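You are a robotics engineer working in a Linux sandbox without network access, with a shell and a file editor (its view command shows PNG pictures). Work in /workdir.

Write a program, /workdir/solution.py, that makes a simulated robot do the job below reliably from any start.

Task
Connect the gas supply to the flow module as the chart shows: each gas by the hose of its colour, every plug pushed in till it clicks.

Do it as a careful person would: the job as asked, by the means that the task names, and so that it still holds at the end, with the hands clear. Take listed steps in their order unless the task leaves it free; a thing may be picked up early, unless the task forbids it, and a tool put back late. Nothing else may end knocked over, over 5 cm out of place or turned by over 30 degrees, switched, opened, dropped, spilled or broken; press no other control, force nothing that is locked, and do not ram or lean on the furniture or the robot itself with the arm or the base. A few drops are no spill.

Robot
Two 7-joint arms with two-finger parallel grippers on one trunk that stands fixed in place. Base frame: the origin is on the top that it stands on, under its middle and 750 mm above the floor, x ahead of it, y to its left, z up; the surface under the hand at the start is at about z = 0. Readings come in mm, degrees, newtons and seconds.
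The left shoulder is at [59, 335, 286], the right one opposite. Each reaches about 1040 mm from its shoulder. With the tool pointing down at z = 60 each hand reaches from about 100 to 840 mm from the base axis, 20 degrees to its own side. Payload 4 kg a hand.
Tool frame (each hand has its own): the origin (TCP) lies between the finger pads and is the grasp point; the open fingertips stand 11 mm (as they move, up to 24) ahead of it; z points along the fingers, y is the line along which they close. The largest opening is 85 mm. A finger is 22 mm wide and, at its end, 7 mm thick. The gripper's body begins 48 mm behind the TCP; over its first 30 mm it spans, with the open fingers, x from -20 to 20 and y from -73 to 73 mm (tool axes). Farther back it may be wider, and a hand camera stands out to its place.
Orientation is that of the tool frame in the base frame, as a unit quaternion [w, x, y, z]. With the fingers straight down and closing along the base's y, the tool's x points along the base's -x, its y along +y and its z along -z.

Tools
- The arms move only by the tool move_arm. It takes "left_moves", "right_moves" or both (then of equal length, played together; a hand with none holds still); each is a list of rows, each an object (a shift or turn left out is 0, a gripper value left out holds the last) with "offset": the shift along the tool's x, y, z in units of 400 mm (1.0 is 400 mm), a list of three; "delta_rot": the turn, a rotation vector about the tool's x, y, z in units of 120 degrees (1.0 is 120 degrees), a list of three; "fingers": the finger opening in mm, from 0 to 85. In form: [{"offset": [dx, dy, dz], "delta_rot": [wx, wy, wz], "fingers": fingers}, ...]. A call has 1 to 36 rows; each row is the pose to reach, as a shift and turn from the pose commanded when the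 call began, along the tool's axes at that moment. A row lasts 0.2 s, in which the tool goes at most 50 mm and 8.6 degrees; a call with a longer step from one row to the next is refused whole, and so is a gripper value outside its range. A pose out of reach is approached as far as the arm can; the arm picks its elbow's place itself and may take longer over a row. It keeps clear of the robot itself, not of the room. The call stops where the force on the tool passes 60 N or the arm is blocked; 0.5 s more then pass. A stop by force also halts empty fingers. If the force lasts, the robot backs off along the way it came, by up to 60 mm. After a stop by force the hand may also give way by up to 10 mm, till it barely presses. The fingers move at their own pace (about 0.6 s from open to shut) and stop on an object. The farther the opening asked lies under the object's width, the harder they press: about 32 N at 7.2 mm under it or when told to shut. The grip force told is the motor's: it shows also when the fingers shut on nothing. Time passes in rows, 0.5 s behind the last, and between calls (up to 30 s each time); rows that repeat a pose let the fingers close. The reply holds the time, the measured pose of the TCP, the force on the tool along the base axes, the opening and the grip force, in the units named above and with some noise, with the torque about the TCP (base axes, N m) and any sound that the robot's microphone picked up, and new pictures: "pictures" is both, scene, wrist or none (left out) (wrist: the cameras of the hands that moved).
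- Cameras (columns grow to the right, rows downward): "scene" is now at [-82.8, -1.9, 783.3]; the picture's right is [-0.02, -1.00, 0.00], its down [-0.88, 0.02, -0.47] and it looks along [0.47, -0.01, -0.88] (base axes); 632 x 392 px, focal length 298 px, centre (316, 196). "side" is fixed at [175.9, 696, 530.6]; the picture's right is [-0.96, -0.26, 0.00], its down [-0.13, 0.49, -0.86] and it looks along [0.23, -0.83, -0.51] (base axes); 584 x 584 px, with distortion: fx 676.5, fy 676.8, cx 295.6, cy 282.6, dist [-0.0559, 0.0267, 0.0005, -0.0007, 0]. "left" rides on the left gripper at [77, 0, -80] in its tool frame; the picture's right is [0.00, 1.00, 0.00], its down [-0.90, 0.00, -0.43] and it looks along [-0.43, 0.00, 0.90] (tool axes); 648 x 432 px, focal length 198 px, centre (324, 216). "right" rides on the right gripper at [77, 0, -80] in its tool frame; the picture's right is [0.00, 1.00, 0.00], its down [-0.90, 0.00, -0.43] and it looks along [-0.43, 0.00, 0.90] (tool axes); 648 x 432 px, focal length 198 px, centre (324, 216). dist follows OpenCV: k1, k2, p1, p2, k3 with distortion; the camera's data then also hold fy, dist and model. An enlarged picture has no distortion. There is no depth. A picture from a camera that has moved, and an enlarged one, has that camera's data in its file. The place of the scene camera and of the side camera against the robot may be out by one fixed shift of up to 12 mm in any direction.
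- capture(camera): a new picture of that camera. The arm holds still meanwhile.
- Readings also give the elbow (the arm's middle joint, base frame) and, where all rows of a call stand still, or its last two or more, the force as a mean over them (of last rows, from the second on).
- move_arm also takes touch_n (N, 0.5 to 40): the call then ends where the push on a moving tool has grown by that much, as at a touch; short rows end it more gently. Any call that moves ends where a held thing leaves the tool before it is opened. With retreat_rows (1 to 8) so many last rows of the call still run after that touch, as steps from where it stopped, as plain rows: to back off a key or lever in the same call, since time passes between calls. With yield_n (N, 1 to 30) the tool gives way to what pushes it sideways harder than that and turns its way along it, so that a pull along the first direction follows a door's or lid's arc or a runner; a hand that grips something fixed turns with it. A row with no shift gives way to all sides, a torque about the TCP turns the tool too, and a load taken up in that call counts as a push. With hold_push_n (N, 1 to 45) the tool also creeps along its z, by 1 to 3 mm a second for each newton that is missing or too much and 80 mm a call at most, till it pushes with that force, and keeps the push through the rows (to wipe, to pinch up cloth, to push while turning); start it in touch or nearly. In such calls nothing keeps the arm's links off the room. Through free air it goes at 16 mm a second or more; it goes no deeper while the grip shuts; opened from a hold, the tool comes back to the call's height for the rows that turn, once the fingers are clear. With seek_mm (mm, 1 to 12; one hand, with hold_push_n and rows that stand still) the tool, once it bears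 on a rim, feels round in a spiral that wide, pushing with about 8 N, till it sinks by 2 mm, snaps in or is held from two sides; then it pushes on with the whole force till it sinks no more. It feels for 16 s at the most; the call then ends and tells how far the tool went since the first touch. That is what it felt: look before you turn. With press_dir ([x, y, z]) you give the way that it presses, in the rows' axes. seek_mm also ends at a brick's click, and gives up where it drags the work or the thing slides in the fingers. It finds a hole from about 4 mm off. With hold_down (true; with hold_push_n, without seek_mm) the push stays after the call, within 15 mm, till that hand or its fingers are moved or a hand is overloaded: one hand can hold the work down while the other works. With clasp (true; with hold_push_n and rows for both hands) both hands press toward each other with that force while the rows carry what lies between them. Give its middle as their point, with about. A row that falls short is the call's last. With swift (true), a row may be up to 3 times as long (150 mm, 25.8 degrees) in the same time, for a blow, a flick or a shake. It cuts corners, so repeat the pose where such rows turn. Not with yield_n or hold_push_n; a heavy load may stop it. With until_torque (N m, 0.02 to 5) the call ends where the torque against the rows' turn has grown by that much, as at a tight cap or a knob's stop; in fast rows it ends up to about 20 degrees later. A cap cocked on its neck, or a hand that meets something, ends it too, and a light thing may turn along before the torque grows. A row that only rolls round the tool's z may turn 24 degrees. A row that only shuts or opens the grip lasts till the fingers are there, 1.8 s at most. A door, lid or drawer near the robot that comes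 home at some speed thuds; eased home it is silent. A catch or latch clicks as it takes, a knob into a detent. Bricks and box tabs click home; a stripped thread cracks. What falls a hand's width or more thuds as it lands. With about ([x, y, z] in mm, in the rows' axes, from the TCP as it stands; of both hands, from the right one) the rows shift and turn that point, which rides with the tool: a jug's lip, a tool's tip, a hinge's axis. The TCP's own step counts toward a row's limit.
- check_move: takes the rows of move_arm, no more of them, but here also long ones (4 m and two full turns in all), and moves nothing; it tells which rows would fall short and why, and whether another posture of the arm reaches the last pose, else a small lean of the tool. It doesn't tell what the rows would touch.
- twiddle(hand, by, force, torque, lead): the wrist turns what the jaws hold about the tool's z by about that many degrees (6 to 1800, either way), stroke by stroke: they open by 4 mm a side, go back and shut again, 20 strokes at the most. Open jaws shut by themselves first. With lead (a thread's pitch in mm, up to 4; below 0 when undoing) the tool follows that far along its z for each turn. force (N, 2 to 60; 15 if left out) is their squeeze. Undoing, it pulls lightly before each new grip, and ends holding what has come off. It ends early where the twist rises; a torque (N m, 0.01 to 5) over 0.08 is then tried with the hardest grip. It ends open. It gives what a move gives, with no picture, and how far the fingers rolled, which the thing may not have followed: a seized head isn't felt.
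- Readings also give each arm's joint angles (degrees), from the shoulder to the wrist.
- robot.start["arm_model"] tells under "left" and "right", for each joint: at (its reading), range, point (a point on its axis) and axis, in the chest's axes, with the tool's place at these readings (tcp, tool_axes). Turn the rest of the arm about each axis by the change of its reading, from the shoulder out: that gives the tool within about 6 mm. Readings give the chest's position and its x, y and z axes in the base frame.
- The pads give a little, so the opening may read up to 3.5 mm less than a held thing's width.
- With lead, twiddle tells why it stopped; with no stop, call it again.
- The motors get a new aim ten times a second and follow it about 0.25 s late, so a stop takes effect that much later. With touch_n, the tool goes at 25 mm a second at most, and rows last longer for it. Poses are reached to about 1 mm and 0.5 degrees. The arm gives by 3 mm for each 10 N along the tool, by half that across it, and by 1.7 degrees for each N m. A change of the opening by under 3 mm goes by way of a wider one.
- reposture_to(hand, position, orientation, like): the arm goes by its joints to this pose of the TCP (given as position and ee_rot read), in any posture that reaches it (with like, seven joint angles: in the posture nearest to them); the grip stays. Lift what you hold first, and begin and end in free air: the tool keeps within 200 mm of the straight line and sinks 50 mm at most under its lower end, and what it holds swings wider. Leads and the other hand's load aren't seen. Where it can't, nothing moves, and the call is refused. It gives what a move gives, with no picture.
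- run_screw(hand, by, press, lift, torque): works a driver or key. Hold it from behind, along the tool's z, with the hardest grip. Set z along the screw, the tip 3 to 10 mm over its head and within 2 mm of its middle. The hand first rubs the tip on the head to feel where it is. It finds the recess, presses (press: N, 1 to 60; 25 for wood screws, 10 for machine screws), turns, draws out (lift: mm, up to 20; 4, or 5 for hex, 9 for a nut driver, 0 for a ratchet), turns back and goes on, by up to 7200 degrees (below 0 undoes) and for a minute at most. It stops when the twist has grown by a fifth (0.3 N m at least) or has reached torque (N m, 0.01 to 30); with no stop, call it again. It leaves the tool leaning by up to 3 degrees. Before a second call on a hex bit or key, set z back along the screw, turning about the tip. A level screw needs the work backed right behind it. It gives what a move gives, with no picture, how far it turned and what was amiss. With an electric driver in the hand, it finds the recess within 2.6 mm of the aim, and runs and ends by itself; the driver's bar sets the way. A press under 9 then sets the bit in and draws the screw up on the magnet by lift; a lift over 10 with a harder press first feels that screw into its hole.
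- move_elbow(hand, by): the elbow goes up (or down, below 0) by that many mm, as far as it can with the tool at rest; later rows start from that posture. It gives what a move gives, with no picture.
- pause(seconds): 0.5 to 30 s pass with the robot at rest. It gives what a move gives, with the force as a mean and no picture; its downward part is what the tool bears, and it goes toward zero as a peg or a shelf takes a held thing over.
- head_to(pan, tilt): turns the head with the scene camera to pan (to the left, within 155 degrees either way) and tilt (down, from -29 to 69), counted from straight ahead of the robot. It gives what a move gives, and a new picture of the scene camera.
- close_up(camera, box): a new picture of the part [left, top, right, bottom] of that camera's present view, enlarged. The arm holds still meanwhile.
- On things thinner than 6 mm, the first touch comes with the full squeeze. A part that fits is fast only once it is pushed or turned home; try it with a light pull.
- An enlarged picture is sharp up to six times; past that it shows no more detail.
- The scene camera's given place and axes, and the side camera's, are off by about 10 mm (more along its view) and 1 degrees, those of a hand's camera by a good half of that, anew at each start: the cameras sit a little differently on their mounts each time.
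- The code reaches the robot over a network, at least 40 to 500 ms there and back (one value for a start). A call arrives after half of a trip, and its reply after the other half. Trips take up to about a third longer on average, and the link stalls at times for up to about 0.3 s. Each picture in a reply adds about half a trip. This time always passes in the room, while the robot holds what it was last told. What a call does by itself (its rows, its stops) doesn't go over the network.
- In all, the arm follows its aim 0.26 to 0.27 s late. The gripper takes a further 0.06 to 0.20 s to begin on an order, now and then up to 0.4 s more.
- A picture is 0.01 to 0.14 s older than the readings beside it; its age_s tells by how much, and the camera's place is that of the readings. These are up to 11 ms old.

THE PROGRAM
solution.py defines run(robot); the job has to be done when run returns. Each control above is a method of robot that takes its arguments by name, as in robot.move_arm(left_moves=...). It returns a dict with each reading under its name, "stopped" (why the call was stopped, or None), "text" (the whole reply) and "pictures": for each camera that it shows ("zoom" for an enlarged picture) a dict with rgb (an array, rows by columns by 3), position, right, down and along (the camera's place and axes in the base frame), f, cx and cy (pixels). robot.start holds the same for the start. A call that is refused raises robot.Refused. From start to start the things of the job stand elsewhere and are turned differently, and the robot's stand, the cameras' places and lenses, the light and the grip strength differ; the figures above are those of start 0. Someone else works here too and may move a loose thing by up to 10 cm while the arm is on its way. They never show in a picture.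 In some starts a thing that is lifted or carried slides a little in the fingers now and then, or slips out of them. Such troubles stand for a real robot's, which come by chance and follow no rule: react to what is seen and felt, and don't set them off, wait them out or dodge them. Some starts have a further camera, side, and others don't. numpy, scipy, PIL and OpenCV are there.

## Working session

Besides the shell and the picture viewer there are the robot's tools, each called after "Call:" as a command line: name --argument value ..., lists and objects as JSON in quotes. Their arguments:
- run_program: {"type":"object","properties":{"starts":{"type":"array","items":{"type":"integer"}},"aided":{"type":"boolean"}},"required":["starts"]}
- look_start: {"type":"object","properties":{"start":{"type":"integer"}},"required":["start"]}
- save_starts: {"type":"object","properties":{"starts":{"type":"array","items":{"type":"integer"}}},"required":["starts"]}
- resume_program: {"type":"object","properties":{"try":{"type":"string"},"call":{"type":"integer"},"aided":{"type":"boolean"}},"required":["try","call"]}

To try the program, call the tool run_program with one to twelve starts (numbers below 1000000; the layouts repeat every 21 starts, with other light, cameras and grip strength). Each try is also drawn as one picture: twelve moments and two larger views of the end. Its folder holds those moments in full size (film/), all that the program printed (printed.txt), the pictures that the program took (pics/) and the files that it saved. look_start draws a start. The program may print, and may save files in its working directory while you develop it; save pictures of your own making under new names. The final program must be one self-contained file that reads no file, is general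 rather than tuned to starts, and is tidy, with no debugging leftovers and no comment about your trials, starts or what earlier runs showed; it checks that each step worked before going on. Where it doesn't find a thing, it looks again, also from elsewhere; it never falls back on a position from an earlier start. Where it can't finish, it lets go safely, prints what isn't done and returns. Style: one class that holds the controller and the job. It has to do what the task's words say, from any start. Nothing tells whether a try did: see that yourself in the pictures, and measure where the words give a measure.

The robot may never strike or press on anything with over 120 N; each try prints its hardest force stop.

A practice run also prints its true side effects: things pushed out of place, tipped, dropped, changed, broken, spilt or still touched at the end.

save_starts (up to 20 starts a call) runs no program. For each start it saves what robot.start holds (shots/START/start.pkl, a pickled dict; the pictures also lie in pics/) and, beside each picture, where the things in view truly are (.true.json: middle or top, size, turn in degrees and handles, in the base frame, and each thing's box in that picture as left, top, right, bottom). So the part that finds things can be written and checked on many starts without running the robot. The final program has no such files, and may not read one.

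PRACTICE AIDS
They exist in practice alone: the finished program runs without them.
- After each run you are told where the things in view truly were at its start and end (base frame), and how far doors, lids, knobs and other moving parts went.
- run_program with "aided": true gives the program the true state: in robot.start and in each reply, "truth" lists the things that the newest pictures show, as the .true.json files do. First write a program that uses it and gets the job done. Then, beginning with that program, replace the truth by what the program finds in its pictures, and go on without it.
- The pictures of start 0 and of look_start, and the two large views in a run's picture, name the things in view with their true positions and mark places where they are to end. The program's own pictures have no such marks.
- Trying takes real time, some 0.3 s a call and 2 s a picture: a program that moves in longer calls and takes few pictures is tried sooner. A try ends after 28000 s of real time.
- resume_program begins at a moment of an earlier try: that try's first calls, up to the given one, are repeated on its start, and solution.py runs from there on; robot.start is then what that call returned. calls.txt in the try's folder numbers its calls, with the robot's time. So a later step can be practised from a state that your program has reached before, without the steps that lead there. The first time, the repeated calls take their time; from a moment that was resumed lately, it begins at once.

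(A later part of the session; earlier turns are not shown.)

```bash
cd /workdir/dev; cat main.py | sed -n '820,$p'; echo ------; cat dbg.py; echo -----; cat lg.py; cat pat.py
```

```text
    def survey(self, distance, y, tilt, rear):
        """A map of the whole bench before the boxes, as seen from high above."""
        face = self.boxes[:, 0].mean()
        self.bring(self.hand, np.array([face - distance, y, 375, 0, tilt, 0.]), 85)
        xs = (rear, (face + rear) / 2, face + 40)
        views = [self.look(grid(xs[k:k + 2], [-15 * side, 490 * side], [0])) for k in (0, 1) for side in (1, -1)]
        return top_view(views, (xs[0], -520), (xs[2], 520), 1.)

    def map_round(self, point, reach):
        low, high = point[:2] - reach, point[:2] + reach
        top = top_view([self.look(grid(*zip(low, high), [PLUG_RADIUS]))], low, high, .5)
        self.white = top.white / top.white.mean()
        return top

    def seated_plugs(self, colour):
        sockets = [self.socket(socket) for socket in self.seated if self.gas[socket] == colour]
        return [stand_in(colour, place - COLLAR_END * heading(yaw), yaw) for place, yaw in sockets]

    def loose_plugs(self, top):
        """The plugs on the map that are not in a socket."""
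        plugs = []
        for colour in COLOURS:
            homes = [plug.centre for plug in self.seated_plugs(colour)]
            plugs += [plug for plug in find_plugs(top, colour, homes) if self.from_boxes(plug.centre) > 3][:2 - len(homes)]
        return plugs

    def hidden_plugs(self, top, plugs):
        """Stand-ins for the plugs that don't show, found by following their hoses."""
        ends = []
        for colour in COLOURS:
            known = self.seated_plugs(colour) + [plug for plug in plugs if plug.colour == colour]
            if len(known) == 1:
                ends.append(far_end(top, known))
            elif not known:
                hose = cv2.GaussianBlur(top.tint[colour], (0, 0), 1.5) * (top.points[..., 0] < self.boxes[:, 0].min() - 10)
                seed = top.points.reshape(-1, 3)[hose.argmax()]
                ends.append(far_end(top, [stand_in(colour, seed + HOSE_START * heading(yaw), yaw) for yaw in range(0, 360, 45)]))
        return [end for end in ends if end]

    def socket_for(self, plug, hose, others):
        """The open socket for a plug, and a cost for the other plugs that its hose would then hang over."""
        choices = []
        for socket in {socket for socket, colour in self.gas.items() if colour == plug.colour} - self.seated:
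            place = self.socket(socket)[0]
            covers = sum(max(3 - np.linalg.norm((other.centre - place)[:2] / [55, 25]), 0) for other in others)
            choices.append((covers + np.linalg.norm(place - hose[-1, :3]) / 200, socket, covers))
        return min(choices)[1:]

    def lying_cost(self, top, room, centres, yaws):
        """How badly a plug would lie at each of these poses, and a little farther ahead: crowded, or out of the way."""
        points = centres[:, None] + np.array([-18, 0, 15, 33, 55, 75])[:, None] * heading(yaws)[:, None]
        tight, off = np.clip(1 - sample(top, room, points) / 24, 0, 1), self.off_work_area(points)
        here, ahead = (np.clip(20 - self.clearance(touching(points[:, k], yaws, GRIP_TILT + 0 * yaws), 25), 0, None)
                       for k in (1, 4))
        return 4 * tight[:, :3].max(1) + tight[:, 3:].mean(1) + (here + off[:, 1]) / 12 + (ahead + off[:, 4]) / 80

    def tethered(self, colour, places, length):
        """Whether so much hose is too little to reach these places from the plug of this colour that is seated."""
        return sum(np.linalg.norm(places - plug.centre, axis=1) > length - 90 for plug in self.seated_plugs(colour))

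    def drags(self, top, clutter, plug, hose):
        """For places along the hose, the best way to drag the plug into the open by pinching the hose there."""
        room = room_round(top, clutter)
        hanging = room_round(top, clutter * sum(top.tint[self.gas[socket]] for socket in self.seated))
        lengths, ways = grid([35, 60, 85, 115, 150, 190, 240, 300], np.arange(0, 360, 15)).T
        shares = np.linspace(0, 1, 25)[:, None, None]
        drags = []
        for k in range(3, len(hose), 3):
            track = hose[k, :3] + (15 + shares * (lengths[:, None] - 15)) * heading(ways)
            chains = trailed(np.vstack([hose[k::-3, :3], plug.centre]), track[-1])
            crosses = sample(top, hanging, track, 100.).min(0) < 15
            costs = (self.lying_cost(top, room, chains[-1], bearing(chains[-1] - chains[-2])) + 4 * crosses
                     + np.clip(50 - np.linalg.norm(chains[-1] - plug.centre, axis=1), 0, None) / 5
                     + lengths / 250 + k / 30 + self.off_work_area(track[-1]) / 15
                     + 20 * self.tethered(plug.colour, track[-1], HOSE_LENGTH - 5 * k))
            best = costs.argmin()
            drags.append(SimpleNamespace(start=hose[k] + [0, 0, 0, 180], cost=costs[best],
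                                         end=np.append(track[-1, best], bearing(chains[1, best] - chains[0, best])),
                                         height=5 if sample(top, room, track[:, best], 100.).min() > 13 else 20))
        return drags

    def cheapest(self, top, maps, grips, plug, socket, hands):
        """The cheapest of these grips for one of these hands that touches nothing fixed."""
        clearance = np.minimum(self.clearance(grips.pose, grips.opening),
                               self.clearance(shifted(grips.pose, grips.run), grips.opening))
        common = grips.cost + crowding(top, maps, grips) + np.clip(12 - clearance, 0, None) / 12
        tried = self.tried[plug.colour]
        common += .8 * len(list(takewhile(lambda earlier: earlier.pinch == grips.pinch, reversed(tried))))
        place, yaw = self.socket(socket)
        choices = []
        for hand in hands:
            poses, spare = within_wrist_range(hand, grips.pose)
            spare_at_socket = within_wrist_range(hand, np.array([[*(place - 60 * heading(yaw)), yaw, GRIP_TILT, 0]]))[1]
            costs = (common + np.clip(60 - spare, 0, None) / 30 + np.abs(poses[:, 3] - self.aim[self.hand][3]) / 300
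                     + (not grips.pinch) * np.clip(40 - spare_at_socket, 0, 30) / 40 + .2 * (hand != self.hand))
            for earlier in tried:
                alike = np.linalg.norm(grips.place + grips.run - earlier.place - earlier.run, axis=1) < 14
                costs += alike * (.8 + .4 * (hand == earlier.hand))
            costs[(clearance < 3) | (spare < 15)] = np.inf
            k = costs.argmin()
            choices.append(SimpleNamespace(plug=plug, socket=socket, hand=hand, pinch=grips.pinch, place=grips.place[k],
                                           pose=poses[k], opening=grips.opening[k], run=grips.run[k], cost=costs[k],
                                           drag=grips.drag[k] if grips.pinch else None))
        return min(choices, key=lambda grip: grip.cost)

    def best_grip(self, top, plug, hose, others, socket):
        """The best way to take a plug: by its sleeve, or else by its hose to drag it into the open."""
        maps = surroundings(top, plug, hose, others + self.seated_plugs(plug.colour))
        grips = [self.cheapest(top, maps, sleeve_grips(plug), plug, socket, HANDS)] if plug.score else []
        if len(hose) > 3 and not any(grip.cost < 2.6 for grip in grips):
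            pinches = hose_grips(self.drags(top, maps[..., 1], plug, hose))
            grips.append(self.cheapest(top, maps, pinches, plug, socket, HANDS))
        return min((grip for grip in grips if np.isfinite(grip.cost)), key=lambda grip: grip.cost, default=None)

    def next_grip(self, top, plugs):
        """The grip to make next. Plugs close to the boxes go first, before hoses cover them; then begun hoses."""
        grips = []
        for plug in plugs:
            hose, others = trace_hose(top, plug), [other for other in plugs if other is not plug]
            socket, covers = self.socket_for(plug, hose, others)
            grip = self.best_grip(top, plug, hose, others, socket)
            if grip:
                distance, tries = self.from_boxes(plug.centre), len(self.tried[plug.colour])
                urgency = ((distance < 70) * (4 + (70 - distance) / 10) + 2.5 * (plug.centre[0] < 70)
                           + 1.2 * bool(self.seated_plugs(plug.colour) or tries))
                grip.rank = (grip.cost / 3 + distance / 120 - urgency + tries ** 2 / 10 + covers * (not grip.pinch)
                             + 2 * max(1.4 - plug.score, 0))
                grips.append(grip)
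        return min(grips, key=lambda grip: grip.rank, default=None)

    # ---- Handling a plug

    def refined(self, grip):
        """The grip as a close look from above shows it; None if things have moved or lie worse than they seemed."""
        top, colour = self.map_round(grip.place, 75), grip.plug.colour
        if grip.pinch:
            offsets = np.arange(-14, 14.5, .5)
            shifts = np.outer(offsets, heading(grip.pose[3] + 90))
            stretch = grip.place + np.outer(np.arange(-9, 10), heading(grip.drag.start[3]))
            tint = sample(top, top.tint[colour], stretch + shifts[:, None]).mean(1)
            match = ndimage.gaussian_filter1d(tint, 3) - np.abs(offsets) / 80
            grip.pose, grip.eye = shifted(grip.pose, shifts[match.argmax()]), top.eye
            return grip if match.max() > .2 and self.clearance(grip.pose[None], grip.opening)[0] > 1 else None
        plugs = self.loose_plugs(top)
        plugs.sort(key=lambda plug: np.linalg.norm(plug.centre - grip.place) + 100 * (plug.colour != colour))
        if not plugs or plugs[0].colour != colour or np.linalg.norm(plugs[0].centre - grip.place) > 35:
            return None
        maps = surroundings(top, plugs[0], trace_hose(top, plugs[0], 11), plugs[1:])
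        closer = self.cheapest(top, maps, sleeve_grips(plugs[0]), plugs[0], grip.socket, [self.hand])
        closer.eye = top.eye
        return closer if closer.cost < max(grip.cost + 1, 3.5) + len(self.tried[colour]) else None

    def take(self, grip):
        """Lower the open fingers along the line of sight, run them in and shut them. True if they hold what they should."""
        pose = shifted(grip.pose, -self.pad_offset[self.hand] * heading(grip.pose[3] + 90))
        landing, sight = shifted(pose, grip.run), grip.eye - grip.place - grip.run
        for way in (sight / sight[2], np.array([0, 0, 1.])):
            approach = shifted(landing, np.outer([70, 28, 12], way))
            if self.clearance(approach, grip.opening).min() > 2:
                break
        self.move(*approach[:2], fingers=grip.opening, rest=1)
        if not self.ease(raised(landing, 1), raised(pose, 1)) and grip.run.any():
            self.ease(raised(pose, self.aim[self.hand][2] - pose[2] + .5), raised(pose, 1), force=7)
        if not self.reading['stopped'] and self.aim[self.hand][2] - pose[2] > 2:
            self.ease(raised(pose, 1))
        if self.aim[self.hand][2] - pose[2] > (3.2 if grip.pinch else 7.5):
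            return False
        return .8 < self.grip() < 9 if grip.pinch else 11 < self.grip() < 19

    def hold_seen(self, colour, expected):
        """How the plug sits in the fingers now; None if it is gone or sits too badly to be pushed in."""
        if not 11 < self.width < 15.5:
            return None
        lens = remounted(self.lens[self.hand], self.fix[self.hand])
        view = self.zoom(self.hand, lens, project(lens, expected[:3] + grid([-38, 28], [-20, 20], [-4, 4])))
        view.eye, view.axes = lens.eye, lens.axes
        view.image = view.image / self.white / np.percentile(view.image, 75)
        hold = fit_hold(view, colour, expected)
        if hold is None or not (hold[0] - 2 < hold[3] < 28 and -12.5 < hold[0] < 6.5):
            return None
        self.pad_offset[self.hand] = hold[1]
        return np.append(hold[:3], max(hold[3], hold[0] + 1))

    def push(self, yaw, force, search):
        """Push the held plug along its axis, feeling round that far for the hole. True if it clicked."""
        way = tool_axes(self.aim[self.hand]).T @ heading(yaw)
        self.play({self.hand: [self.aim[self.hand]]}, rest=1, hold_push_n=force, press_dir=way.tolist(), seek_mm=search)
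        return 'snap' in str(self.reading.get('heard'))

    def insert(self, colour, socket, hold):
        """Carry the held plug to its socket and push it in. True if it is home."""
        place, yaw = self.socket(socket)

        def before(gap, height=place[2]):
            return carrying(hold, np.append(place[:2], height) - (PIN_END + gap) * heading(yaw), yaw)

        if not self.move(before(35, CARRY_HEIGHT), before(22, CARRY_HEIGHT - 10), step=30., rest=0):
            return False
        for width in (4, 5, 6):
            self.move(before(12), step=15.)
            hold = self.hold_seen(colour, hold)
            if hold is None:
                return False
            self.move(before(2), step=5.)
            clicked = self.push(yaw, PUSH, width)
            pose = self.aim[self.hand]
            gap = (place - pose[:3] - tool_axes(pose) @ hold[:3]) @ heading(yaw) - COLLAR_END
            if not clicked and gap < 8:
                clicked = self.push(yaw, HARD_PUSH, 1)
            if clicked:
                self.move(shifted(self.aim[self.hand], 3 * heading(yaw)), rest=1)
                return True
        self.move(before(12), step=15.)
        return False

    def connect(self, grip):
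        """Lift the plug that has been taken and push it into its socket. True if it is home."""
        pose = self.aim[self.hand]
        back = shifted(pose, -32 * heading(pose[3]))
        lift = back if self.clearance(back[None], 14)[0] > 5 else pose
        self.move(raised(lift, 4), raised(lift, CARRY_HEIGHT - PLUG_RADIUS), step=20., rest=1)
        expected = np.append((grip.plug.centre - pose[:3]) @ tool_axes(pose) * [1, 0, 1], pose[4])
        hold = self.hold_seen(grip.plug.colour, expected) if pose[2] - grip.pose[2] < 3.2 else None
        return hold is not None and self.insert(grip.plug.colour, grip.socket, hold)

    def put_down(self, poses, costs, height):
        """Carry what is held, at this height, to the cheapest of these poses; not as far if it is held back."""
        start = self.aim[self.hand]
        poses, spare = within_wrist_range(self.hand, poses)
        unfit = (self.clearance(poses, 26) < 12) | (spare < 25) | (np.abs(poses[:, 3] - start[3]) > 200)
        pose = poses[(costs + 100 * unfit).argmin()]
        start = raised(start, pose[2] + height - start[2])
        self.move(start, step=20., rest=0)
        if not self.ease(raised(pose, height), force=6):
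            back = start - self.aim[self.hand]
            self.move(self.aim[self.hand] + back * 25 / max(np.linalg.norm(back[:3]), 25), step=10., rest=0)
            pose = raised(self.aim[self.hand], -height)
        if self.width > .8 and self.clearance(pose[None], 26)[0] > 3:
            self.move(raised(pose, min(height, 20)), step=20., rest=0)
            self.ease(raised(pose, 1.5))

    def drag(self, grip):
        """Drag the pinched hose as planned, turning the hand with it as far as it can."""
        shares = np.array([1, .7, .4, 0])
        yaws = grip.pose[3] + shares * np.clip(wrap(grip.drag.end[3] - grip.drag.start[3]), -80, 80)
        self.put_down(touching(np.tile(grip.drag.end, (4, 1)), yaws, grip.pose[4] + 0 * yaws), -shares, grip.drag.height)

    def lay_down(self, top, grip):
        """Lay the held plug in a free place nearby, where it can be taken anew."""
        start = self.aim[self.hand]
        room = room_round(top, surroundings(top, grip.plug, trace_hose(top, grip.plug, 12), [])[..., 1])
        options = grid(np.arange(110, self.boxes[:, 0].min() - 70, 14), np.arange(-340, 341, 14), [PLUG_RADIUS],
                       np.arange(-135, 136, 45))
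        spots, yaws = options[:, :3], options[:, 3]
        costs = (self.lying_cost(top, room, spots, yaws) + np.linalg.norm(spots[:, :2] - start[:2], axis=1) / 80
                 + np.abs(wrap(yaws - start[3])) / 120 + 20 * self.tethered(grip.plug.colour, spots, HOSE_LENGTH))
        self.put_down(touching(spots, yaws, grip.pose[4] + 0 * yaws), costs, CARRY_HEIGHT - PLUG_RADIUS)

    def handle(self, top, grip):
        """Make one grip, and with it either connect the plug or bring it where it is easier to take."""
        closer = self.refined(grip) if self.bring(grip.hand, raised(grip.pose, 110), grip.opening) else None
        self.tried[grip.plug.colour].append(closer or grip)
        if closer is None or not self.in_reach(closer.pose):
            return
        grip, taken = closer, self.take(closer)
        if taken and grip.pinch:
            self.drag(grip)
        elif taken and self.connect(grip):
            self.seated.add(grip.socket)
            self.tried[grip.plug.colour].clear()
            self.let_go()
            return
        elif taken and self.width > .8:
            self.lay_down(top, grip)
        self.let_go(26 if taken else grip.opening)
        self.rise_free()

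    # ---- Checking

    def press_home(self, socket, gap):
        """Take a plug that stands out of its socket by the sleeve, and push it in."""
        place, yaw = self.socket(socket)
        hold = np.array([0, 0, FINGERTIP - 4.5, GRIP_TILT])
        pose = carrying(hold, place - (COLLAR_END + gap) * heading(yaw), yaw)
        self.move(raised(pose, 60), raised(pose, 15), fingers=28, step=30., rest=0)
        if self.ease(pose) and 11 < self.grip() < 19:
            self.push(yaw, HARD_PUSH, 1)
        self.let_go()

    def inspect(self, index):
        """Look closely at one box, note which plugs are in it and press home any that stand out. True if none did."""
        box = self.boxes[index]
        self.bring(self.hand, np.array([*(box[:3] - 55 * heading(box[3]) + [0, 0, 130]), box[3], 0., 0.]), 85)
        top = self.map_round(box[:3] - 30 * heading(box[3]), np.array([65, 150]))
        gaps = {(index, k): socket_gap(top, self.gas[index, k], *self.socket((index, k))) for k in range(5)}
        self.seated = (self.seated - set(gaps)) | {socket for socket, gap in gaps.items() if gap is not None}
        standing_out = {socket: gap for socket, gap in gaps.items()
                        if gap is not None and gap > (3.5 if socket in self.pressed else 1.8)}
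        for socket, gap in standing_out.items():
            self.press_home(socket, gap)
            self.pressed.add(socket)
        return not standing_out

    # ---- The job

    def prepare(self):
        """Read the chart and find the sockets. Gives what is amiss, or None."""
        self.park_both()
        numbers = self.read_chart()
        if not numbers:
            return 'the chart could not be read'
        for hand in HANDS:
            if not any(self.calibrate(hand) for _ in range(2)):
                return 'the sockets could not be found'
        if not any(self.assign_gases(numbers) for _ in range(2)):
            return 'the colours of the outlets could not be told'
        return None

    def connect_all(self):
        """Connect plug after plug, looking afresh each time. Gives what is amiss, or None."""
        fruitless = 0
        for _ in range(MOST_STEPS):
            if len(self.seated) == len(self.gas) or self.heard_pop or fruitless == 2:
                self.heard_pop = False
                if all([self.inspect(0), self.inspect(1)]) and len(self.seated) == len(self.gas):
                    return None
            if len(self.seated) == len(self.gas):
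                continue
            top = self.survey(*VIEWPOINTS[fruitless])
            plugs = self.loose_plugs(top)
            grip = self.next_grip(top, plugs + (self.hidden_plugs(top, plugs) if fruitless > 1 else []))
            fruitless = 0 if grip else fruitless + 1
            if grip:
                self.handle(top, grip)
            elif fruitless == len(VIEWPOINTS):
                break
        missing = [f"{colour} to {('the supply', f'inlet {socket[1] + 1}')[socket[0]]}"
                   for socket, colour in self.gas.items() if socket not in self.seated]
        return 'not connected: ' + ', '.join(missing) if missing else 'a plug may not be fully home'

    def run(self):
        try:
            trouble = self.prepare() or self.connect_all()
        except self.robot.Refused as refusal:
            trouble = f'the robot refused a call ({refusal})'
            if self.hand:
                self.let_go()
        self.park_both()
        print(f'Not done: {trouble}.' if trouble else 'All five hoses are connected.')


def run(robot):
    HoseJob(robot).run()
------


# ---- development logging (not part of the final program)
import pickle as _pk, time as _t
np.set_printoptions(precision=1, suppress=True, linewidth=220)
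_L = open('log.txt', 'w', buffering=1); _N = [0]; _J = [None]
def _log(*a):
    j = _J[0]; print(f"[{j.reading['clock']:.0f}]" if j else '', *a, file=_L)
def _g(g):
    return None if g is None else f"{g.plug.colour} at {g.plug.centre[:2]} yaw {g.plug.yaw:.0f} sc {g.plug.score:.2f} -> {g.socket} {g.hand} reach {np.linalg.norm(g.place - g.plug.centre) * g.pinch:.0f} pose {g.pose} open {g.opening:.0f} cost {g.cost:.2f} run {g.run @ heading(g.plug.yaw):.0f}"
def _save(name, im):
    _N[0] += 1; n = f'd{_N[0]:03d}_{name}.jpg'; cv2.imwrite(n, im); return n
def _map(top, plugs, g):
    im = np.clip(top.image[:, :, ::-1] * 150, 0, 255).astype(np.uint8).copy()
    for p in plugs:
        cv2.arrowedLine(im, project(top, p.centre).astype(int), project(top, p.centre + 33 * heading(p.yaw)).astype(int), (255, 0, 255), 1, tipLength=.3)
    if g is not None:
        for s in (1, -1):
            c = grid([-11, 11], [s * g.opening / 2, s * (g.opening / 2 + 7)], [23.6])[[0, 1, 3, 2]] @ tool_axes(g.pose).T + g.pose[:3] + g.run
            cv2.polylines(im, [project(top, c).astype(np.int32)], True, (255, 255, 255), 1)
        if g.pinch: cv2.arrowedLine(im, project(top, g.place).astype(int), project(top, g.drag.end[:3]).astype(int), (255, 255, 0) if g.drag.height < 10 else (0, 128, 255), 1, tipLength=.1)
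    return im
def _wrap(name, after):
    f = getattr(HoseJob, name)
    def w(self, *a, **k):
        _J[0] = self; r = f(self, *a, **k); after(self, r, *a, **k); return r
    setattr(HoseJob, name, w)
def _play(s, r, paths, **k):
    R = s.reading
    if not r or R.get('heard'):
        _log('   play', 'ok' if r else 'STOP', str(R['stopped'])[:110], 'heard', R.get('heard'), {h: (s.aim[h] - p[-1]) for h, p in paths.items()}, {h: R[h + '_ft_force'] for h in paths})
    for h in paths:
        if abs(R[h + '_joint angles'][6]) > 168 or R[h + '_joint angles'][5] < 0: _log('   joints', h, R[h + '_joint angles'])
_wrap('play', _play)
_wrap('calibrate', lambda s, r, h: _log('calibrate', h, r, s.fix[h], s.boxes_seen_by.get(h, np.zeros(1)).ravel()))
_wrap('prepare', lambda s, r: _log('prepare', r, [c for _, c in sorted(s.gas.items())]))
_wrap('next_grip', lambda s, r, top, plugs: _log(f'NEXT seated {len(s.seated)} loose {len(plugs)}', _g(r), _save('map', _map(top, plugs, r))))
_wrap('map_round', lambda s, r, *a: setattr(s, '_top', r))
_wrap('refined', lambda s, r, g: _log(' refined', _g(r), _save('near', _map(s._top, [r.plug] if r else [], r))))
_wrap('ease', lambda s, r, *g, **k: r or _log(' ease', (s.aim[s.hand] - g[-1])[:3]))
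_grip = HoseJob.grip
def _grip2(s):
    v = s.zoom(s.hand, s.lens[s.hand], project(s.lens[s.hand], grid([-45, 45], [-25, 25], [18])))
    cv2.imwrite(f'g{_N[0]:03d}.jpg', cv2.resize(v.image[:, 108:-108, ::-1].astype(np.uint8), (300, 300), interpolation=cv2.INTER_AREA))
    r = _grip(s); _log(' grip', r, 'z', round(s.aim[s.hand][2], 1)); return r
HoseJob.grip = _grip2
_wrap('rise_free', lambda s, r: abs(s.aim[s.hand][2] - 260) < 5 or not s.seated or _log(' ROSE', s.aim[s.hand]))
_wrap('take', lambda s, r, g: _log(' take', r))
_wrap('in_reach', lambda s, r, *a: r or _log(' NOT in reach', a))
_wrap('hold_seen', lambda s, r, c, e: _log(' hold', r, 'exp', e, 'w', s.width))
_wrap('push', lambda s, r, yaw, f, k: _log(' push', r, f, k, s.reading.get(f'the {s.hand} tool went since the first touch'), s.aim[s.hand]))
_wrap('insert', lambda s, r, c, so, h: _log(' INSERT', c, so, r))
_wrap('put_down', lambda s, r, *a: _log(' LAID', s.aim[s.hand]))
_wrap('press_home', lambda s, r, so, g: _log(' PRESS', so, g))
_wrap('inspect', lambda s, r, i: _log(' INSPECT', i, r, [None if g is None else round(float(g), 1) for g in (socket_gap(s._top, s.gas[i, k], *s.socket((i, k))) for k in range(5))], _save('insp', _map(s._top, [], None))))
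_wrap('survey', lambda s, r, *a: _pk.dump((np.clip(r.image * 100, 0, 255).astype(np.uint8), r.eye, r.points[0, 0], s.boxes, s.seated, s.gas, s.hand), open(f'top{_N[0] + 1:03d}.pkl', 'wb')))
MOST_STEPS = 36
_wrap('bring', lambda s, r, h, p, f: (r and np.abs(np.array(s.reading[h + '_joint angles']) - postures(h, p[None])[0]).max() < 30) or _log(' bring', r, h, p, s.reading[h + '_joint angles']))
-----
import sys,re
# compact log view: lg.py run from to
L=open(sys.argv[1]+'/log.txt').read().split('\n'); a=float(sys.argv[2]) if len(sys.argv)>2 else 0; b=float(sys.argv[3]) if len(sys.argv)>3 else 1e9
out=[]
for l in L:
    m=re.match(r'\[(\d+)\] +(.*)',l)
    if not m: continue
    t=int(m[1]); x=re.sub(r'\s+',' ',m[2]).replace('[ ','[').replace(' ]',']')
    if not a<=t<=b or x.startswith(('survey gaps','calibrate','prepare')): continue
    if x.startswith('play STOP') and ('as much as was asked' in x or 'heard snap' in x): continue
    if x.startswith('NEXT'):
        m=re.match(r'NEXT seated (\d+) loose (\d+) (\w+) at \[(\S+) (\S+)\] yaw (\S+) sc (\S+) -> \((\d), (\d)\) (\w+) reach (\S+) pose \[\S+ \S+ \S+ (\S+) (\S+) \S+\] open \S+ cost (\S+) run \S+ d(\d+)',x)
        out.append('\n'+(f'{t} s{m[1]}l{m[2]} {m[3]}({float(m[4]):.0f},{float(m[5]):.0f},{m[6]})>{m[8]}{m[9]} {m[10][0].upper()} r{m[11]} y{float(m[12]):.0f} c{float(m[14]):.1f} d{m[15]}' if m else f'{t} {x}'))
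    elif x.startswith('refined'): out.append('ref '+('None' if 'None' in x else 'r{} o{} c{} u{}'.format(*re.search(r'reach (\S+).*open (\S+) cost (\S+) run (\S+)',x).groups())))
    elif x.startswith('grip'):
        if not (13<float(x.split()[1])<14.5) or float(x.split()[3])>27.5: out.append(x)
    elif x.startswith('hold'): out.append('h'+(re.match(r'hold (\[.*?\])',x)[1] if not x.startswith('hold None') else 'None w'+x.split()[-1]))
    elif x.startswith('push'): out.append('push '+x.split()[1][0]+('' if x.split()[1]=='True' else str(re.findall(r'\[.*?\]',x)[:1])))
    elif x.startswith('INSERT'): out.append('INS '+x.split()[-1])
    elif x.startswith('LAID'): out.append('LAID '+','.join(f'{float(v):.0f}' for v in x[6:-1].split()[:4]))
    elif x.startswith('play'): out.append(re.sub(r'array|heard None|stopped in row \d+ \(\w+ hand\):|\'','',x)[5:150])
    elif x.startswith('touch'): 
        if abs(float(x.split()[1]))>2: out.append(x)
    elif x.startswith('take'):
        if 'False' in x: out.append(x)
    else: out.append(x[:120])
print(re.sub(r' \| h\[[^]]*\] \| push T \| INS True',' OK',' | '.join(out)).replace('r-0','r0').replace('u-0','u0').replace(' | \n','\n'))
import re
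class P:
    def __init__(s,f='main.py'): s.f=f; s.s=open(f).read()
    def rep(s,a,b,n=1):
        assert s.s.count(a)==n,(a,s.s.count(a)); s.s=s.s.replace(a,b)
    def func(s,name,new,indent=''):
        m=re.search(r'^%sdef %s\(.*?(?=^%s(def |@|# ----)|^class |^def |\Z)'%(indent,name,indent),s.s,re.S|re.M); assert m,name
        s.s=s.s[:m.start()]+(new.strip('\n')+('\n\n' if indent else '\n\n\n') if new else '')+s.s[m.end():]
    def meth(s,name,new): s.func(name,new,'    ')
    def save(s): open(s.f,'w').write(s.s)
```

```bash
cd /workdir/dev; cp main.py main_v6.py; cat main.py dbg.py > ../solution.py; python -c "import ast;ast.parse(open('../solution.py').read())"
```

```text
(no output)
```

Call:
run_program --starts '[13,14,15,17,18,22]'

```text
start 13: the program ran to its end; ended at 750 s after 396 calls; force stops 0; side effects: none; picture: runs/016_start13/film.png
truly, at the start (base frame, mm): brown hose middle [280.0, -224.0, 3.0]; brown hose plug middle [217.0, -73.0, 7.0], turned 16.0 degrees; brown hose plug middle [257.0, -62.0, 7.0], turned -167.0 degrees; red hose middle [343.0, 238.0, 4.0]; red hose plug middle [351.0, 75.0, 7.0], turned 6.0 degrees; red hose plug middle [391.0, 81.0, 7.0], turned 10.0 degrees; blue hose middle [375.0, -216.0, 3.0]; blue hose plug middle [317.0, -69.0, 7.0], turned 23.0 degrees; blue hose plug middle [356.0, -53.0, 7.0], turned -158.0 degrees; green hose middle [288.0, 278.0, 3.0]; green hose plug middle [255.0, 113.0, 7.0], turned 173.0 degrees; green hose plug middle [295.0, 120.0, 7.0], turned -172.0 degrees; yellow hose middle [217.0, 190.0, 3.0]; yellow hose plug middle [171.0, 33.0, 7.0], turned 170.0 degrees; yellow hose plug middle [210.0, 26.0, 7.0], turned 170.0 degrees
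truly, at the end (base frame, mm): brown hose middle [312.0, 62.0, 24.0]; brown hose plug middle [413.0, -129.0, 40.0], turned 92.0 degrees; brown hose plug middle [413.0, 247.0, 40.0], turned 92.0 degrees; red hose middle [303.0, -12.0, 17.0]; red hose plug middle [413.0, -221.0, 40.0], turned 89.0 degrees; red hose plug middle [413.0, 201.0, 40.0], turned 95.0 degrees; blue hose middle [278.0, -1.0, 14.0]; blue hose plug middle [413.0, 155.0, 40.0], turned -95.0 degrees; blue hose plug middle [413.0, -83.0, 40.0], turned 85.0 degrees; green hose middle [287.0, -64.0, 18.0]; green hose plug middle [413.0, -267.0, 40.0], turned -89.0 degrees; green hose plug middle [413.0, 109.0, 40.0], turned -90.0 degrees; yellow hose middle [278.0, -59.0, 18.0]; yellow hose plug middle [413.0, 63.0, 40.0], turned 86.0 degrees; yellow hose plug middle [413.0, -175.0, 40.0], turned 69.0 degrees; red banded collection tube middle [358.0, -565.0, 48.0], turned -90.0 degrees
All five hoses are connected.

start 14: the program ran to its end; ended at 696 s after 390 calls; force stops 0; side effects: none; picture: runs/016_start14/film.png
truly, at the start (base frame, mm): brown hose middle [196.0, -190.0, 3.0]; brown hose plug middle [200.0, -26.0, 7.0], turned -8.0 degrees; brown hose plug middle [241.0, -32.0, 7.0], turned 169.0 degrees; red hose middle [357.0, 243.0, 3.0]; red hose plug middle [340.0, 80.0, 7.0], turned -179.0 degrees; red hose plug middle [381.0, 81.0, 7.0], turned 2.0 degrees; blue hose middle [272.0, -341.0, 3.0]; blue hose plug middle [343.0, -193.0, 7.0], turned -33.0 degrees; blue hose plug middle [377.0, -215.0, 7.0], turned 147.0 degrees; green hose middle [287.0, 274.0, 3.0]; green hose plug middle [260.0, 112.0, 7.0], turned -2.0 degrees; green hose plug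 middle [299.0, 110.0, 7.0], turned 176.0 degrees; yellow hose middle [203.0, 268.0, 3.0]; yellow hose plug middle [182.0, 105.0, 7.0], turned 180.0 degrees; yellow hose plug middle [222.0, 105.0, 7.0], turned 180.0 degrees; green banded collection tube middle [396.0, -565.0, 48.0], turned -90.0 degrees
truly, at the end (base frame, mm): brown hose middle [309.0, 58.0, 21.0]; brown hose plug middle [413.0, -129.0, 40.0], turned -111.0 degrees; brown hose plug middle [413.0, 247.0, 40.0], turned 100.0 degrees; red hose middle [311.0, -5.0, 15.0]; red hose plug middle [413.0, -221.0, 40.0], turned -88.0 degrees; red hose plug middle [413.0, 201.0, 40.0], turned -93.0 degrees; blue hose middle [307.0, 4.0, 20.0]; blue hose plug middle [413.0, 155.0, 40.0], turned -89.0 degrees; blue hose plug middle [413.0, -83.0, 40.0], turned -87.0 degrees; green hose middle [286.0, -80.0, 19.0]; green hose plug middle [413.0, -267.0, 41.0], turned 56.0 degrees; green hose plug middle [413.0, 109.0, 40.0], turned 86.0 degrees; yellow hose middle [370.0, -16.0, 36.0]; yellow hose plug middle [413.0, 63.0, 40.0], turned -93.0 degrees; yellow hose plug middle [413.0, -175.0, 41.0], turned 83.0 degrees; red banded collection tube middle [358.0, -565.0, 48.0], turned -90.0 degrees
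All five hoses are connected.

start 15: the program ran to its end; ended at 878 s after 468 calls; force stops 0; side effects: none; picture: runs/016_start15/film.png
truly, at the start (base frame, mm): brown hose middle [195.0, -271.0, 3.0]; brown hose plug middle [197.0, -107.0, 7.0], turned -8.0 degrees; brown hose plug middle [237.0, -113.0, 7.0], turned 170.0 degrees; red hose middle [318.0, 222.0, 3.0]; red hose plug middle [349.0, 61.0, 7.0], turned 10.0 degrees; red hose plug middle [383.0, 73.0, 7.0], turned -167.0 degrees; blue hose middle [354.0, -279.0, 3.0]; blue hose plug middle [339.0, -125.0, 7.0], turned 15.0 degrees; blue hose plug middle [378.0, -115.0, 7.0], turned -165.0 degrees; green hose middle [253.0, 113.0, 4.0]; green hose plug middle [319.0, -35.0, 7.0], turned 27.0 degrees; green hose plug middle [355.0, -17.0, 7.0], turned -155.0 degrees; yellow hose middle [268.0, 142.0, 5.0]; yellow hose plug middle [194.0, -9.0, 7.0], turned -20.0 degrees; yellow hose plug middle [230.0, -12.0, 7.0], turned -19.0 degrees; green banded collection tube middle [396.0, -565.0, 48.0], turned -90.0 degrees
truly, at the end (base frame, mm): brown hose middle [302.0, 32.0, 23.0]; brown hose plug middle [413.0, 247.0, 40.0], turned 91.0 degrees; brown hose plug middle [413.0, -129.0, 40.0], turned -90.0 degrees; red hose middle [310.0, -6.0, 20.0]; red hose plug middle [413.0, -221.0, 40.0], turned -92.0 degrees; red hose plug middle [413.0, 201.0, 40.0], turned -91.0 degrees; blue hose middle [281.0, 16.0, 20.0]; blue hose plug middle [413.0, -83.0, 40.0], turned -89.0 degrees; blue hose plug middle [413.0, 155.0, 40.0], turned 90.0 degrees; green hose middle [295.0, -67.0, 21.0]; green hose plug middle [413.0, -267.0, 40.0], turned -87.0 degrees; green hose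 plug middle [413.0, 110.0, 40.0], turned -101.0 degrees; yellow hose middle [315.0, -5.0, 32.0]; yellow hose plug middle [413.0, 63.0, 40.0], turned 90.0 degrees; yellow hose plug middle [413.0, -175.0, 40.0], turned 90.0 degrees; red banded collection tube middle [358.0, -565.0, 48.0], turned -90.0 degrees
All five hoses are connected.

start 17: the program ran to its end; ended at 748 s after 406 calls; force stops 0; side effects: none; picture: runs/016_start17/film.png
truly, at the start (base frame, mm): brown hose middle [246.0, -262.0, 5.0]; brown hose plug middle [162.0, -123.0, 7.0], turned 15.0 degrees; brown hose plug middle [203.0, -102.0, 7.0], turned -152.0 degrees; red hose middle [389.0, 246.0, 3.0]; red hose plug middle [354.0, 85.0, 7.0], turned 175.0 degrees; red hose plug middle [394.0, 82.0, 7.0], turned -5.0 degrees; blue hose middle [271.0, -178.0, 3.0]; blue hose plug middle [333.0, -25.0, 7.0], turned 150.0 degrees; blue hose plug middle [367.0, -47.0, 7.0], turned 152.0 degrees; green hose middle [289.0, 240.0, 3.0]; green hose plug middle [260.0, 79.0, 7.0], turned -3.0 degrees; green hose plug middle [299.0, 77.0, 7.0], turned 175.0 degrees; yellow hose middle [145.0, 144.0, 3.0]; yellow hose plug middle [135.0, -20.0, 7.0], turned -177.0 degrees; yellow hose plug middle [175.0, -17.0, 7.0], turned -177.0 degrees; green banded collection tube middle [396.0, -565.0, 48.0], turned -90.0 degrees
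truly, at the end (base frame, mm): brown hose middle [288.0, 41.0, 16.0]; brown hose plug middle [413.0, 247.0, 40.0], turned 102.0 degrees; brown hose plug middle [413.0, -129.0, 40.0], turned -106.0 degrees; red hose middle [300.0, -8.0, 17.0]; red hose plug middle [413.0, -221.0, 40.0], turned 87.0 degrees; red hose plug middle [411.0, 201.0, 40.0], turned 89.0 degrees; blue hose middle [288.0, -16.0, 15.0]; blue hose plug middle [413.0, 155.0, 40.0], turned 90.0 degrees; blue hose plug middle [413.0, -83.0, 40.0], turned 86.0 degrees; green hose middle [299.0, -49.0, 21.0]; green hose plug middle [413.0, -266.0, 40.0], turned 89.0 degrees; green hose plug middle [412.0, 109.0, 40.0], turned -88.0 degrees; yellow hose middle [262.0, -47.0, 17.0]; yellow hose plug middle [413.0, -175.0, 40.0], turned -87.0 degrees; yellow hose plug middle [413.0, 63.0, 40.0], turned 88.0 degrees; red banded collection tube middle [358.0, -565.0, 48.0], turned -90.0 degrees
All five hoses are connected.

start 18: the program ran to its end; ended at 806 s after 437 calls; force stops 0; side effects: none; picture: runs/016_start18/film.png
truly, at the start (base frame, mm): brown hose middle [335.0, -328.0, 4.0]; brown hose plug middle [322.0, -167.0, 7.0], turned 169.0 degrees; brown hose plug middle [364.0, -165.0, 7.0], turned 179.0 degrees; red hose middle [377.0, 205.0, 3.0]; red hose plug middle [342.0, 45.0, 7.0], turned 175.0 degrees; red hose plug middle [382.0, 42.0, 7.0], turned -5.0 degrees; blue hose middle [315.0, -221.0, 3.0]; blue hose plug middle [315.0, -53.0, 7.0], turned -7.0 degrees; blue hose plug middle [354.0, -67.0, 7.0], turned 175.0 degrees; green hose middle [128.0, 76.0, 13.0]; green hose plug middle [185.0, -76.0, 7.0], turned 32.0 degrees; green hose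 plug middle [220.0, -58.0, 7.0], turned 27.0 degrees; yellow hose middle [84.0, 143.0, 4.0]; yellow hose plug middle [114.0, -20.0, 7.0], turned 26.0 degrees; yellow hose plug middle [152.0, -2.0, 7.0], turned -10.0 degrees
truly, at the end (base frame, mm): brown hose middle [318.0, 56.0, 27.0]; brown hose plug middle [413.0, -129.0, 40.0], turned -86.0 degrees; brown hose plug middle [413.0, 247.0, 40.0], turned -93.0 degrees; red hose middle [331.0, -8.0, 27.0]; red hose plug middle [413.0, 201.0, 40.0], turned 90.0 degrees; red hose plug middle [413.0, -221.0, 40.0], turned -89.0 degrees; blue hose middle [277.0, -5.0, 13.0]; blue hose plug middle [413.0, 155.0, 40.0], turned 87.0 degrees; blue hose plug middle [413.0, -83.0, 40.0], turned 90.0 degrees; green hose middle [292.0, -71.0, 24.0]; green hose plug middle [413.0, -267.0, 40.0], turned 93.0 degrees; green hose plug middle [413.0, 109.0, 40.0], turned -92.0 degrees; yellow hose middle [262.0, -50.0, 20.0]; yellow hose plug middle [413.0, -175.0, 41.0], turned -84.0 degrees; yellow hose plug middle [412.0, 63.0, 40.0], turned 61.0 degrees; red banded collection tube middle [358.0, -565.0, 48.0], turned -90.0 degrees
All five hoses are connected.

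start 22: the program ran to its end; ended at 988 s after 455 calls; force stops 0; side effects: none; picture: runs/016_start22/film.png
truly, at the start (base frame, mm): brown hose middle [296.0, -279.0, 3.0]; brown hose plug middle [253.0, -121.0, 7.0], turned 8.0 degrees; brown hose plug middle [293.0, -115.0, 7.0], turned -174.0 degrees; red hose middle [386.0, 195.0, 3.0]; red hose plug middle [410.0, 36.0, 7.0], turned 11.0 degrees; red hose plug middle [451.0, 42.0, 7.0], turned 15.0 degrees; blue hose middle [443.0, -318.0, 3.0]; blue hose plug middle [385.0, -179.0, 7.0], turned 38.0 degrees; blue hose plug middle [417.0, -154.0, 7.0], turned -143.0 degrees; green hose middle [351.0, 251.0, 5.0]; green hose plug middle [305.0, 90.0, 7.0], turned -15.0 degrees; green hose plug middle [342.0, 94.0, 7.0], turned -13.0 degrees; yellow hose middle [122.0, 92.0, 3.0]; yellow hose plug middle [112.0, -71.0, 7.0], turned -176.0 degrees; yellow hose plug middle [152.0, -68.0, 7.0], turned -176.0 degrees; green banded collection tube middle [446.0, -565.0, 48.0], turned -90.0 degrees
truly, at the end (base frame, mm): brown hose middle [349.0, 48.0, 26.0]; brown hose plug middle [463.0, -129.0, 40.0], turned 88.0 degrees; brown hose plug middle [462.0, 247.0, 40.0], turned -81.0 degrees; red hose middle [360.0, -10.0, 16.0]; red hose plug middle [463.0, -220.0, 40.0], turned -94.0 degrees; red hose plug middle [463.0, 201.0, 40.0], turned -92.0 degrees; blue hose middle [338.0, 25.0, 19.0]; blue hose plug middle [463.0, -83.0, 40.0], turned -90.0 degrees; blue hose plug middle [462.0, 155.0, 40.0], turned -94.0 degrees; green hose middle [366.0, -51.0, 33.0]; green hose plug middle [463.0, -266.0, 40.0], turned -99.0 degrees; green hose plug middle [463.0, 109.0,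 40.0], turned -95.0 degrees; yellow hose middle [312.0, -50.0, 16.0]; yellow hose plug middle [463.0, -175.0, 40.0], turned 91.0 degrees; yellow hose plug middle [463.0, 63.0, 40.0], turned 98.0 degrees; purple banded collection tube middle [370.0, -565.0, 48.0], turned -90.0 degrees
All five hoses are connected.
```

```bash
cd /workdir/dev; python lg.py ../runs/016_start17 | sed 's/the commanded pose is now[^{]*//g; s/STOP  it sank[^|]*|//g' | cut -c1-330; grep -n "INSPECT\|PRESS" ../runs/016_start*/log.txt | cut -c1-150
```

```text
64 s0l10 red(394,86,-95)>01 L r285 y-0 c11.9 d001 | ref r285 o20 c11.91 u0 | grip 2.6 z 25.9 | STOP None  {left: ([29.1, 15.6, -0.2, -8.3, -0.6, 0.2])} {left: [0.3, 0.0, 0.2]} | ease [29.1 15.6 -0.2] | LAID 343,342,27,15
106 s0l10 red(400,60,-91)>01 R r154 y-21 c9.0 d003 | ref r154 o68 c9.01 u0 | grip 1.9 z 26.8 | LAID 255,343,46,10
149 s0l10 red(376,246,-54)>01 R r0 y-24 c0.8 d005 | ref r0 o35 c0.70 u0 | h[-1.5 -1.5 20. 6.7] OK
190 s1l8 blue(362,-54,60)>10 R r0 y40 c0.7 d007 | ref r0 o30 c0.56 u0 | h[-5.4 -1.5 20.5 7.] OK
233 s2l7 blue(378,-29,53)>02 R r0 y13 c2.7 d009 | ref r0 o44 c1.98 u0 | grip 7.1 z 26.6 | take False
264 s2l7 blue(395,-17,35)>02 R r0 y15 c1.9 d011 | ref r0 o35 c1.82 u0 | h[-5.9 -1.6 21.8 3.4] | h[-6.1 -1.5 22.1 3.4] |  push F['[7.1, 0.5, 0.7]'] | push T | INS True
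321 s3l6 green(308,6,-56)>14 R r0 y-56 c0.3 d013 | ref r0 o25 c0.13 u0 | h[-1.6 -1.4 21.2 7.6] OK
362 s4l5 green(355,50,-59)>03 R r101 y9 c3.4 d015 | ref r101 o20 c3.39 u0 | grip 2.6 z 25.5 | LAID 143,-23,25,45
406 s4l5 red(354,75,-40)>13 R r0 y-20 c0.4 d017 | ref r0 o30 c1.45 u18 | h[1.1 -1.5 18.6 7.8] OK
447 s5l4 green(248,36,11)>03 R r0 y11 c2.7 d019 | ref r0 o25 c2.34 u-42 | ease [-40.3 -9.9 -0.8] | ease [-37.1 -10. -0.5] | grip 2.7 z 25.4 | take False
478 s5l4 green(248,38,11)>03 R r64 y15 c2.7 d021 | ref r64 o20 c2.69 u0 | grip 3.0 z 24.9 | LAID 143,-49,25,59
515 s5l4 green(173,6,40)>03 R r0 y40 c0.1 d023 | ref r0 o25 c0.00 u0 | h[-2.9 -1.5 20.6 6.9] OK
553 s6l3 yellow(182,-67,-9)>04 L r0 y1 c0.5 d025 | ref r0 o25 c0.33 u0 | h[0.3 -1.3 18.6 6.5] OK
596 s7l2 brown(260,-36,94)>11 L r0 y94 c1.6 d027 | ref r0 o25 c1.10 u18 | h[-3.9 -1.1 20. 6.7] OK
639 s8l1 brown(98,-118,139)>00 L r0 y139 c0.5 d029 | ref r0 o30 c0.09 u0 | h[-2.6 -1.2 19.1 7.1] OK
686 NEXT seated 9 loose 0 None d031_map.jpg
692 s9l1 yellow(-18,-266,-125)>12 L r0 y-75 c3.8 d032 | ref r0 o44 c3.79 u0 | h[-2.3 -1.2 21.2 17.] OK | INSPECT 0 True [0.4, 1.4, 0.4, 0.2, -0.2] d034_insp.jpg | INSPECT 1 True [0.2, 0.6, 0.0, 0.4, 0.4] d035_insp.jpg
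../runs/016_start13/log.txt:131:[740]  INSPECT 0 True [0.2, 0.2, 0.2, 0.2, -0.2] d031_insp.jpg
../runs/016_start13/log.txt:132:[745]  INSPECT 1 True [0.0, 0.0, -0.4, 0.0, 0.0] d032_insp.jpg
../runs/016_start14/log.txt:133:[686]  INSPECT 0 True [0.8, 0.6, 0.6, 0.4, 1.0] d031_insp.jpg
../runs/016_start14/log.txt:134:[691]  INSPECT 1 True [0.0, 0.6, 0.0, 0.2, -0.2] d032_insp.jpg
../runs/016_start15/log.txt:140:[868]  INSPECT 0 True [0.6, 0.4, 0.2, 0.4, -0.4] d039_insp.jpg
../runs/016_start15/log.txt:141:[873]  INSPECT 1 True [0.4, 1.2, 0.4, 0.6, 0.6] d040_insp.jpg
../runs/016_start17/log.txt:131:[736]  INSPECT 0 True [0.4, 1.4, 0.4, 0.2, -0.2] d034_insp.jpg
../runs/016_start17/log.txt:132:[742]  INSPECT 1 True [0.2, 0.6, 0.0, 0.4, 0.4] d035_insp.jpg
../runs/016_start18/log.txt:138:[760]  INSPECT 0 True [1.0, 0.8, 0.6, 0.6, 0.6] d035_insp.jpg
../runs/016_start18/log.txt:141:[792]  PRESS (1, 4) 1.8000000000000043
../runs/016_start18/log.txt:142:[792]  INSPECT 1 False [0.4, 1.2, 0.0, 0.4, 1.8] d036_insp.jpg
../runs/016_start18/log.txt:143:[797]  INSPECT 0 True [0.8, 0.6, 0.4, 0.6, 0.2] d037_insp.jpg
../runs/016_start18/log.txt:144:[802]  INSPECT 1 True [0.4, 1.4, 0.2, 0.6, 0.2] d038_insp.jpg
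../runs/016_start22/log.txt:156:[976]  INSPECT 0 True [0.8, 0.4, 1.4, -0.2, 0.2] d037_insp.jpg
../runs/016_start22/log.txt:157:[982]  INSPECT 1 True [0.4, 1.0, 0.6, 0.6, 0.2] d038_insp.jpg
```

```bash
cd /workdir/runs; ls 016_start17 | head -80 | tr '\n' ' '; cat 016_start17/printed.txt | head
```

```text
calls.txt d001_map.jpg d002_near.jpg d003_map.jpg d004_near.jpg d005_map.jpg d006_near.jpg d007_map.jpg d008_near.jpg d009_map.jpg d010_near.jpg d011_map.jpg d012_near.jpg d013_map.jpg d014_near.jpg d015_map.jpg d016_near.jpg d017_map.jpg d018_near.jpg d019_map.jpg d020_near.jpg d021_map.jpg d022_near.jpg d023_map.jpg d024_near.jpg d025_map.jpg d026_near.jpg d027_map.jpg d028_near.jpg d029_map.jpg d030_near.jpg d031_map.jpg d032_map.jpg d033_near.jpg d034_insp.jpg d035_insp.jpg film film.png g002.jpg g004.jpg g006.jpg g008.jpg g010.jpg g012.jpg g014.jpg g016.jpg g018.jpg g020.jpg g022.jpg g024.jpg g026.jpg g028.jpg g030.jpg g033.jpg log.txt pics printed.txt solution.py top001.pkl top003.pkl top005.pkl top007.pkl top009.pkl top011.pkl top013.pkl top015.pkl top017.pkl top019.pkl top021.pkl top023.pkl top025.pkl top027.pkl top029.pkl top031.pkl top032.pkl All five hoses are connected.
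```

```bash
cd /workdir/runs/016_start17; sed -n '/^\[1[4-9][0-9]\]/p' log.txt | cut -c1-400; grep -n "snap\|pop\|click" calls.txt | cut -c1-260 | head -30; sed -n 75,100p calls.txt | cut -c1-200
```

```text
[140]  LAID [254.6 343.   45.5   9.9  16.3  -0.1]
[149] NEXT seated 0 loose 10 red at [375.8 246.1] yaw -54 sc 1.57 -> (0, 1) right reach 0 pose [373.5 247.1  24.9 -24.    8.    0. ] open 39 cost 0.77 run 0 d005_map.jpg
[159]  refined red at [374.1 247.8] yaw -51 sc 1.55 -> (0, 1) right reach 0 pose [372.  249.   24.9 -31.    8.    0. ] open 35 cost 0.70 run 0 d006_near.jpg
[166]  grip 13.9 z 25.5
[166]  take True
[169]  hold [-1.5 -1.5 20.   6.7] exp [ 1.2 -0.  18.5  8.1] w 13.9
[173]  hold [-1.3 -1.4 19.7  6.7] exp [-1.5 -1.5 20.   6.7] w 13.9
[181]    play STOP stopped in row 2 (right hand): it sank and bears again, or is held from two sides; the commanded pose is now t heard snap {'right': array([19.3,  0.9,  1.4, -0. , -7.3, -1.9])} {'right': [-1.6, 0.9, 0.1]}
[181]  push True 24.0 4 [8.4, 0.5, 1.4] [404.4 201.8  61.3  -0.5  -0.8  -2. ]
[182]  INSERT red (0, 1) True
[190] NEXT seated 1 loose 8 blue at [362.  -54.3] yaw 60 sc 1.64 -> (1, 0) right reach 0 pose [360.  -55.9  24.9  40.    8.    0. ] open 30 cost 0.72 run 0 d007_map.jpg
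75 149.0 s close_up
76 149.4 s close_up
77 149.9 s close_up
78 150.4 s close_up
79 157.4 s reposture_to
80 159.0 s move_arm
81 159.3 s close_up
82 160.1 s check_move
83 161.9 s move_arm
84 164.6 s move_arm
85 164.9 s close_up
86 166.5 s move_arm
87 168.7 s move_arm
88 169.0 s close_up
89 171.2 s move_arm
90 172.8 s move_arm
91 173.2 s close_up
92 175.3 s move_arm
93 181.2 s move_arm
94 182.5 s move_arm
95 184.3 s move_arm
96 185.9 s move_arm
97 188.6 s reposture_to
98 190.2 s move_arm
99 190.6 s close_up
100 191.1 s close_up
```

View /workdir/runs/016_start17/d034_insp.jpg

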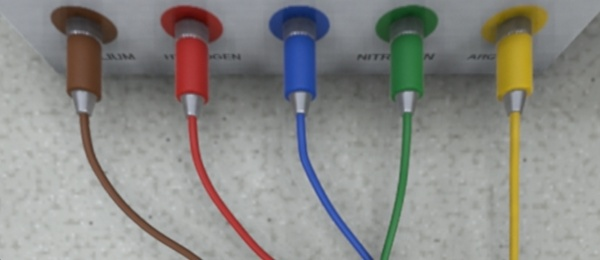

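```bash
cd /workdir; cat > solution.py <<'EOF'
def run(robot):
    for k in range(2):
        r = robot.capture(camera='scene')
        for t in r.get('truth') or []:
            if 'plug' in str(t.get('name', t)) and 'red' in str(t.get('name', t)): print(t)
        robot.pause(seconds=20)
EOF
```

```text
(no output)
```

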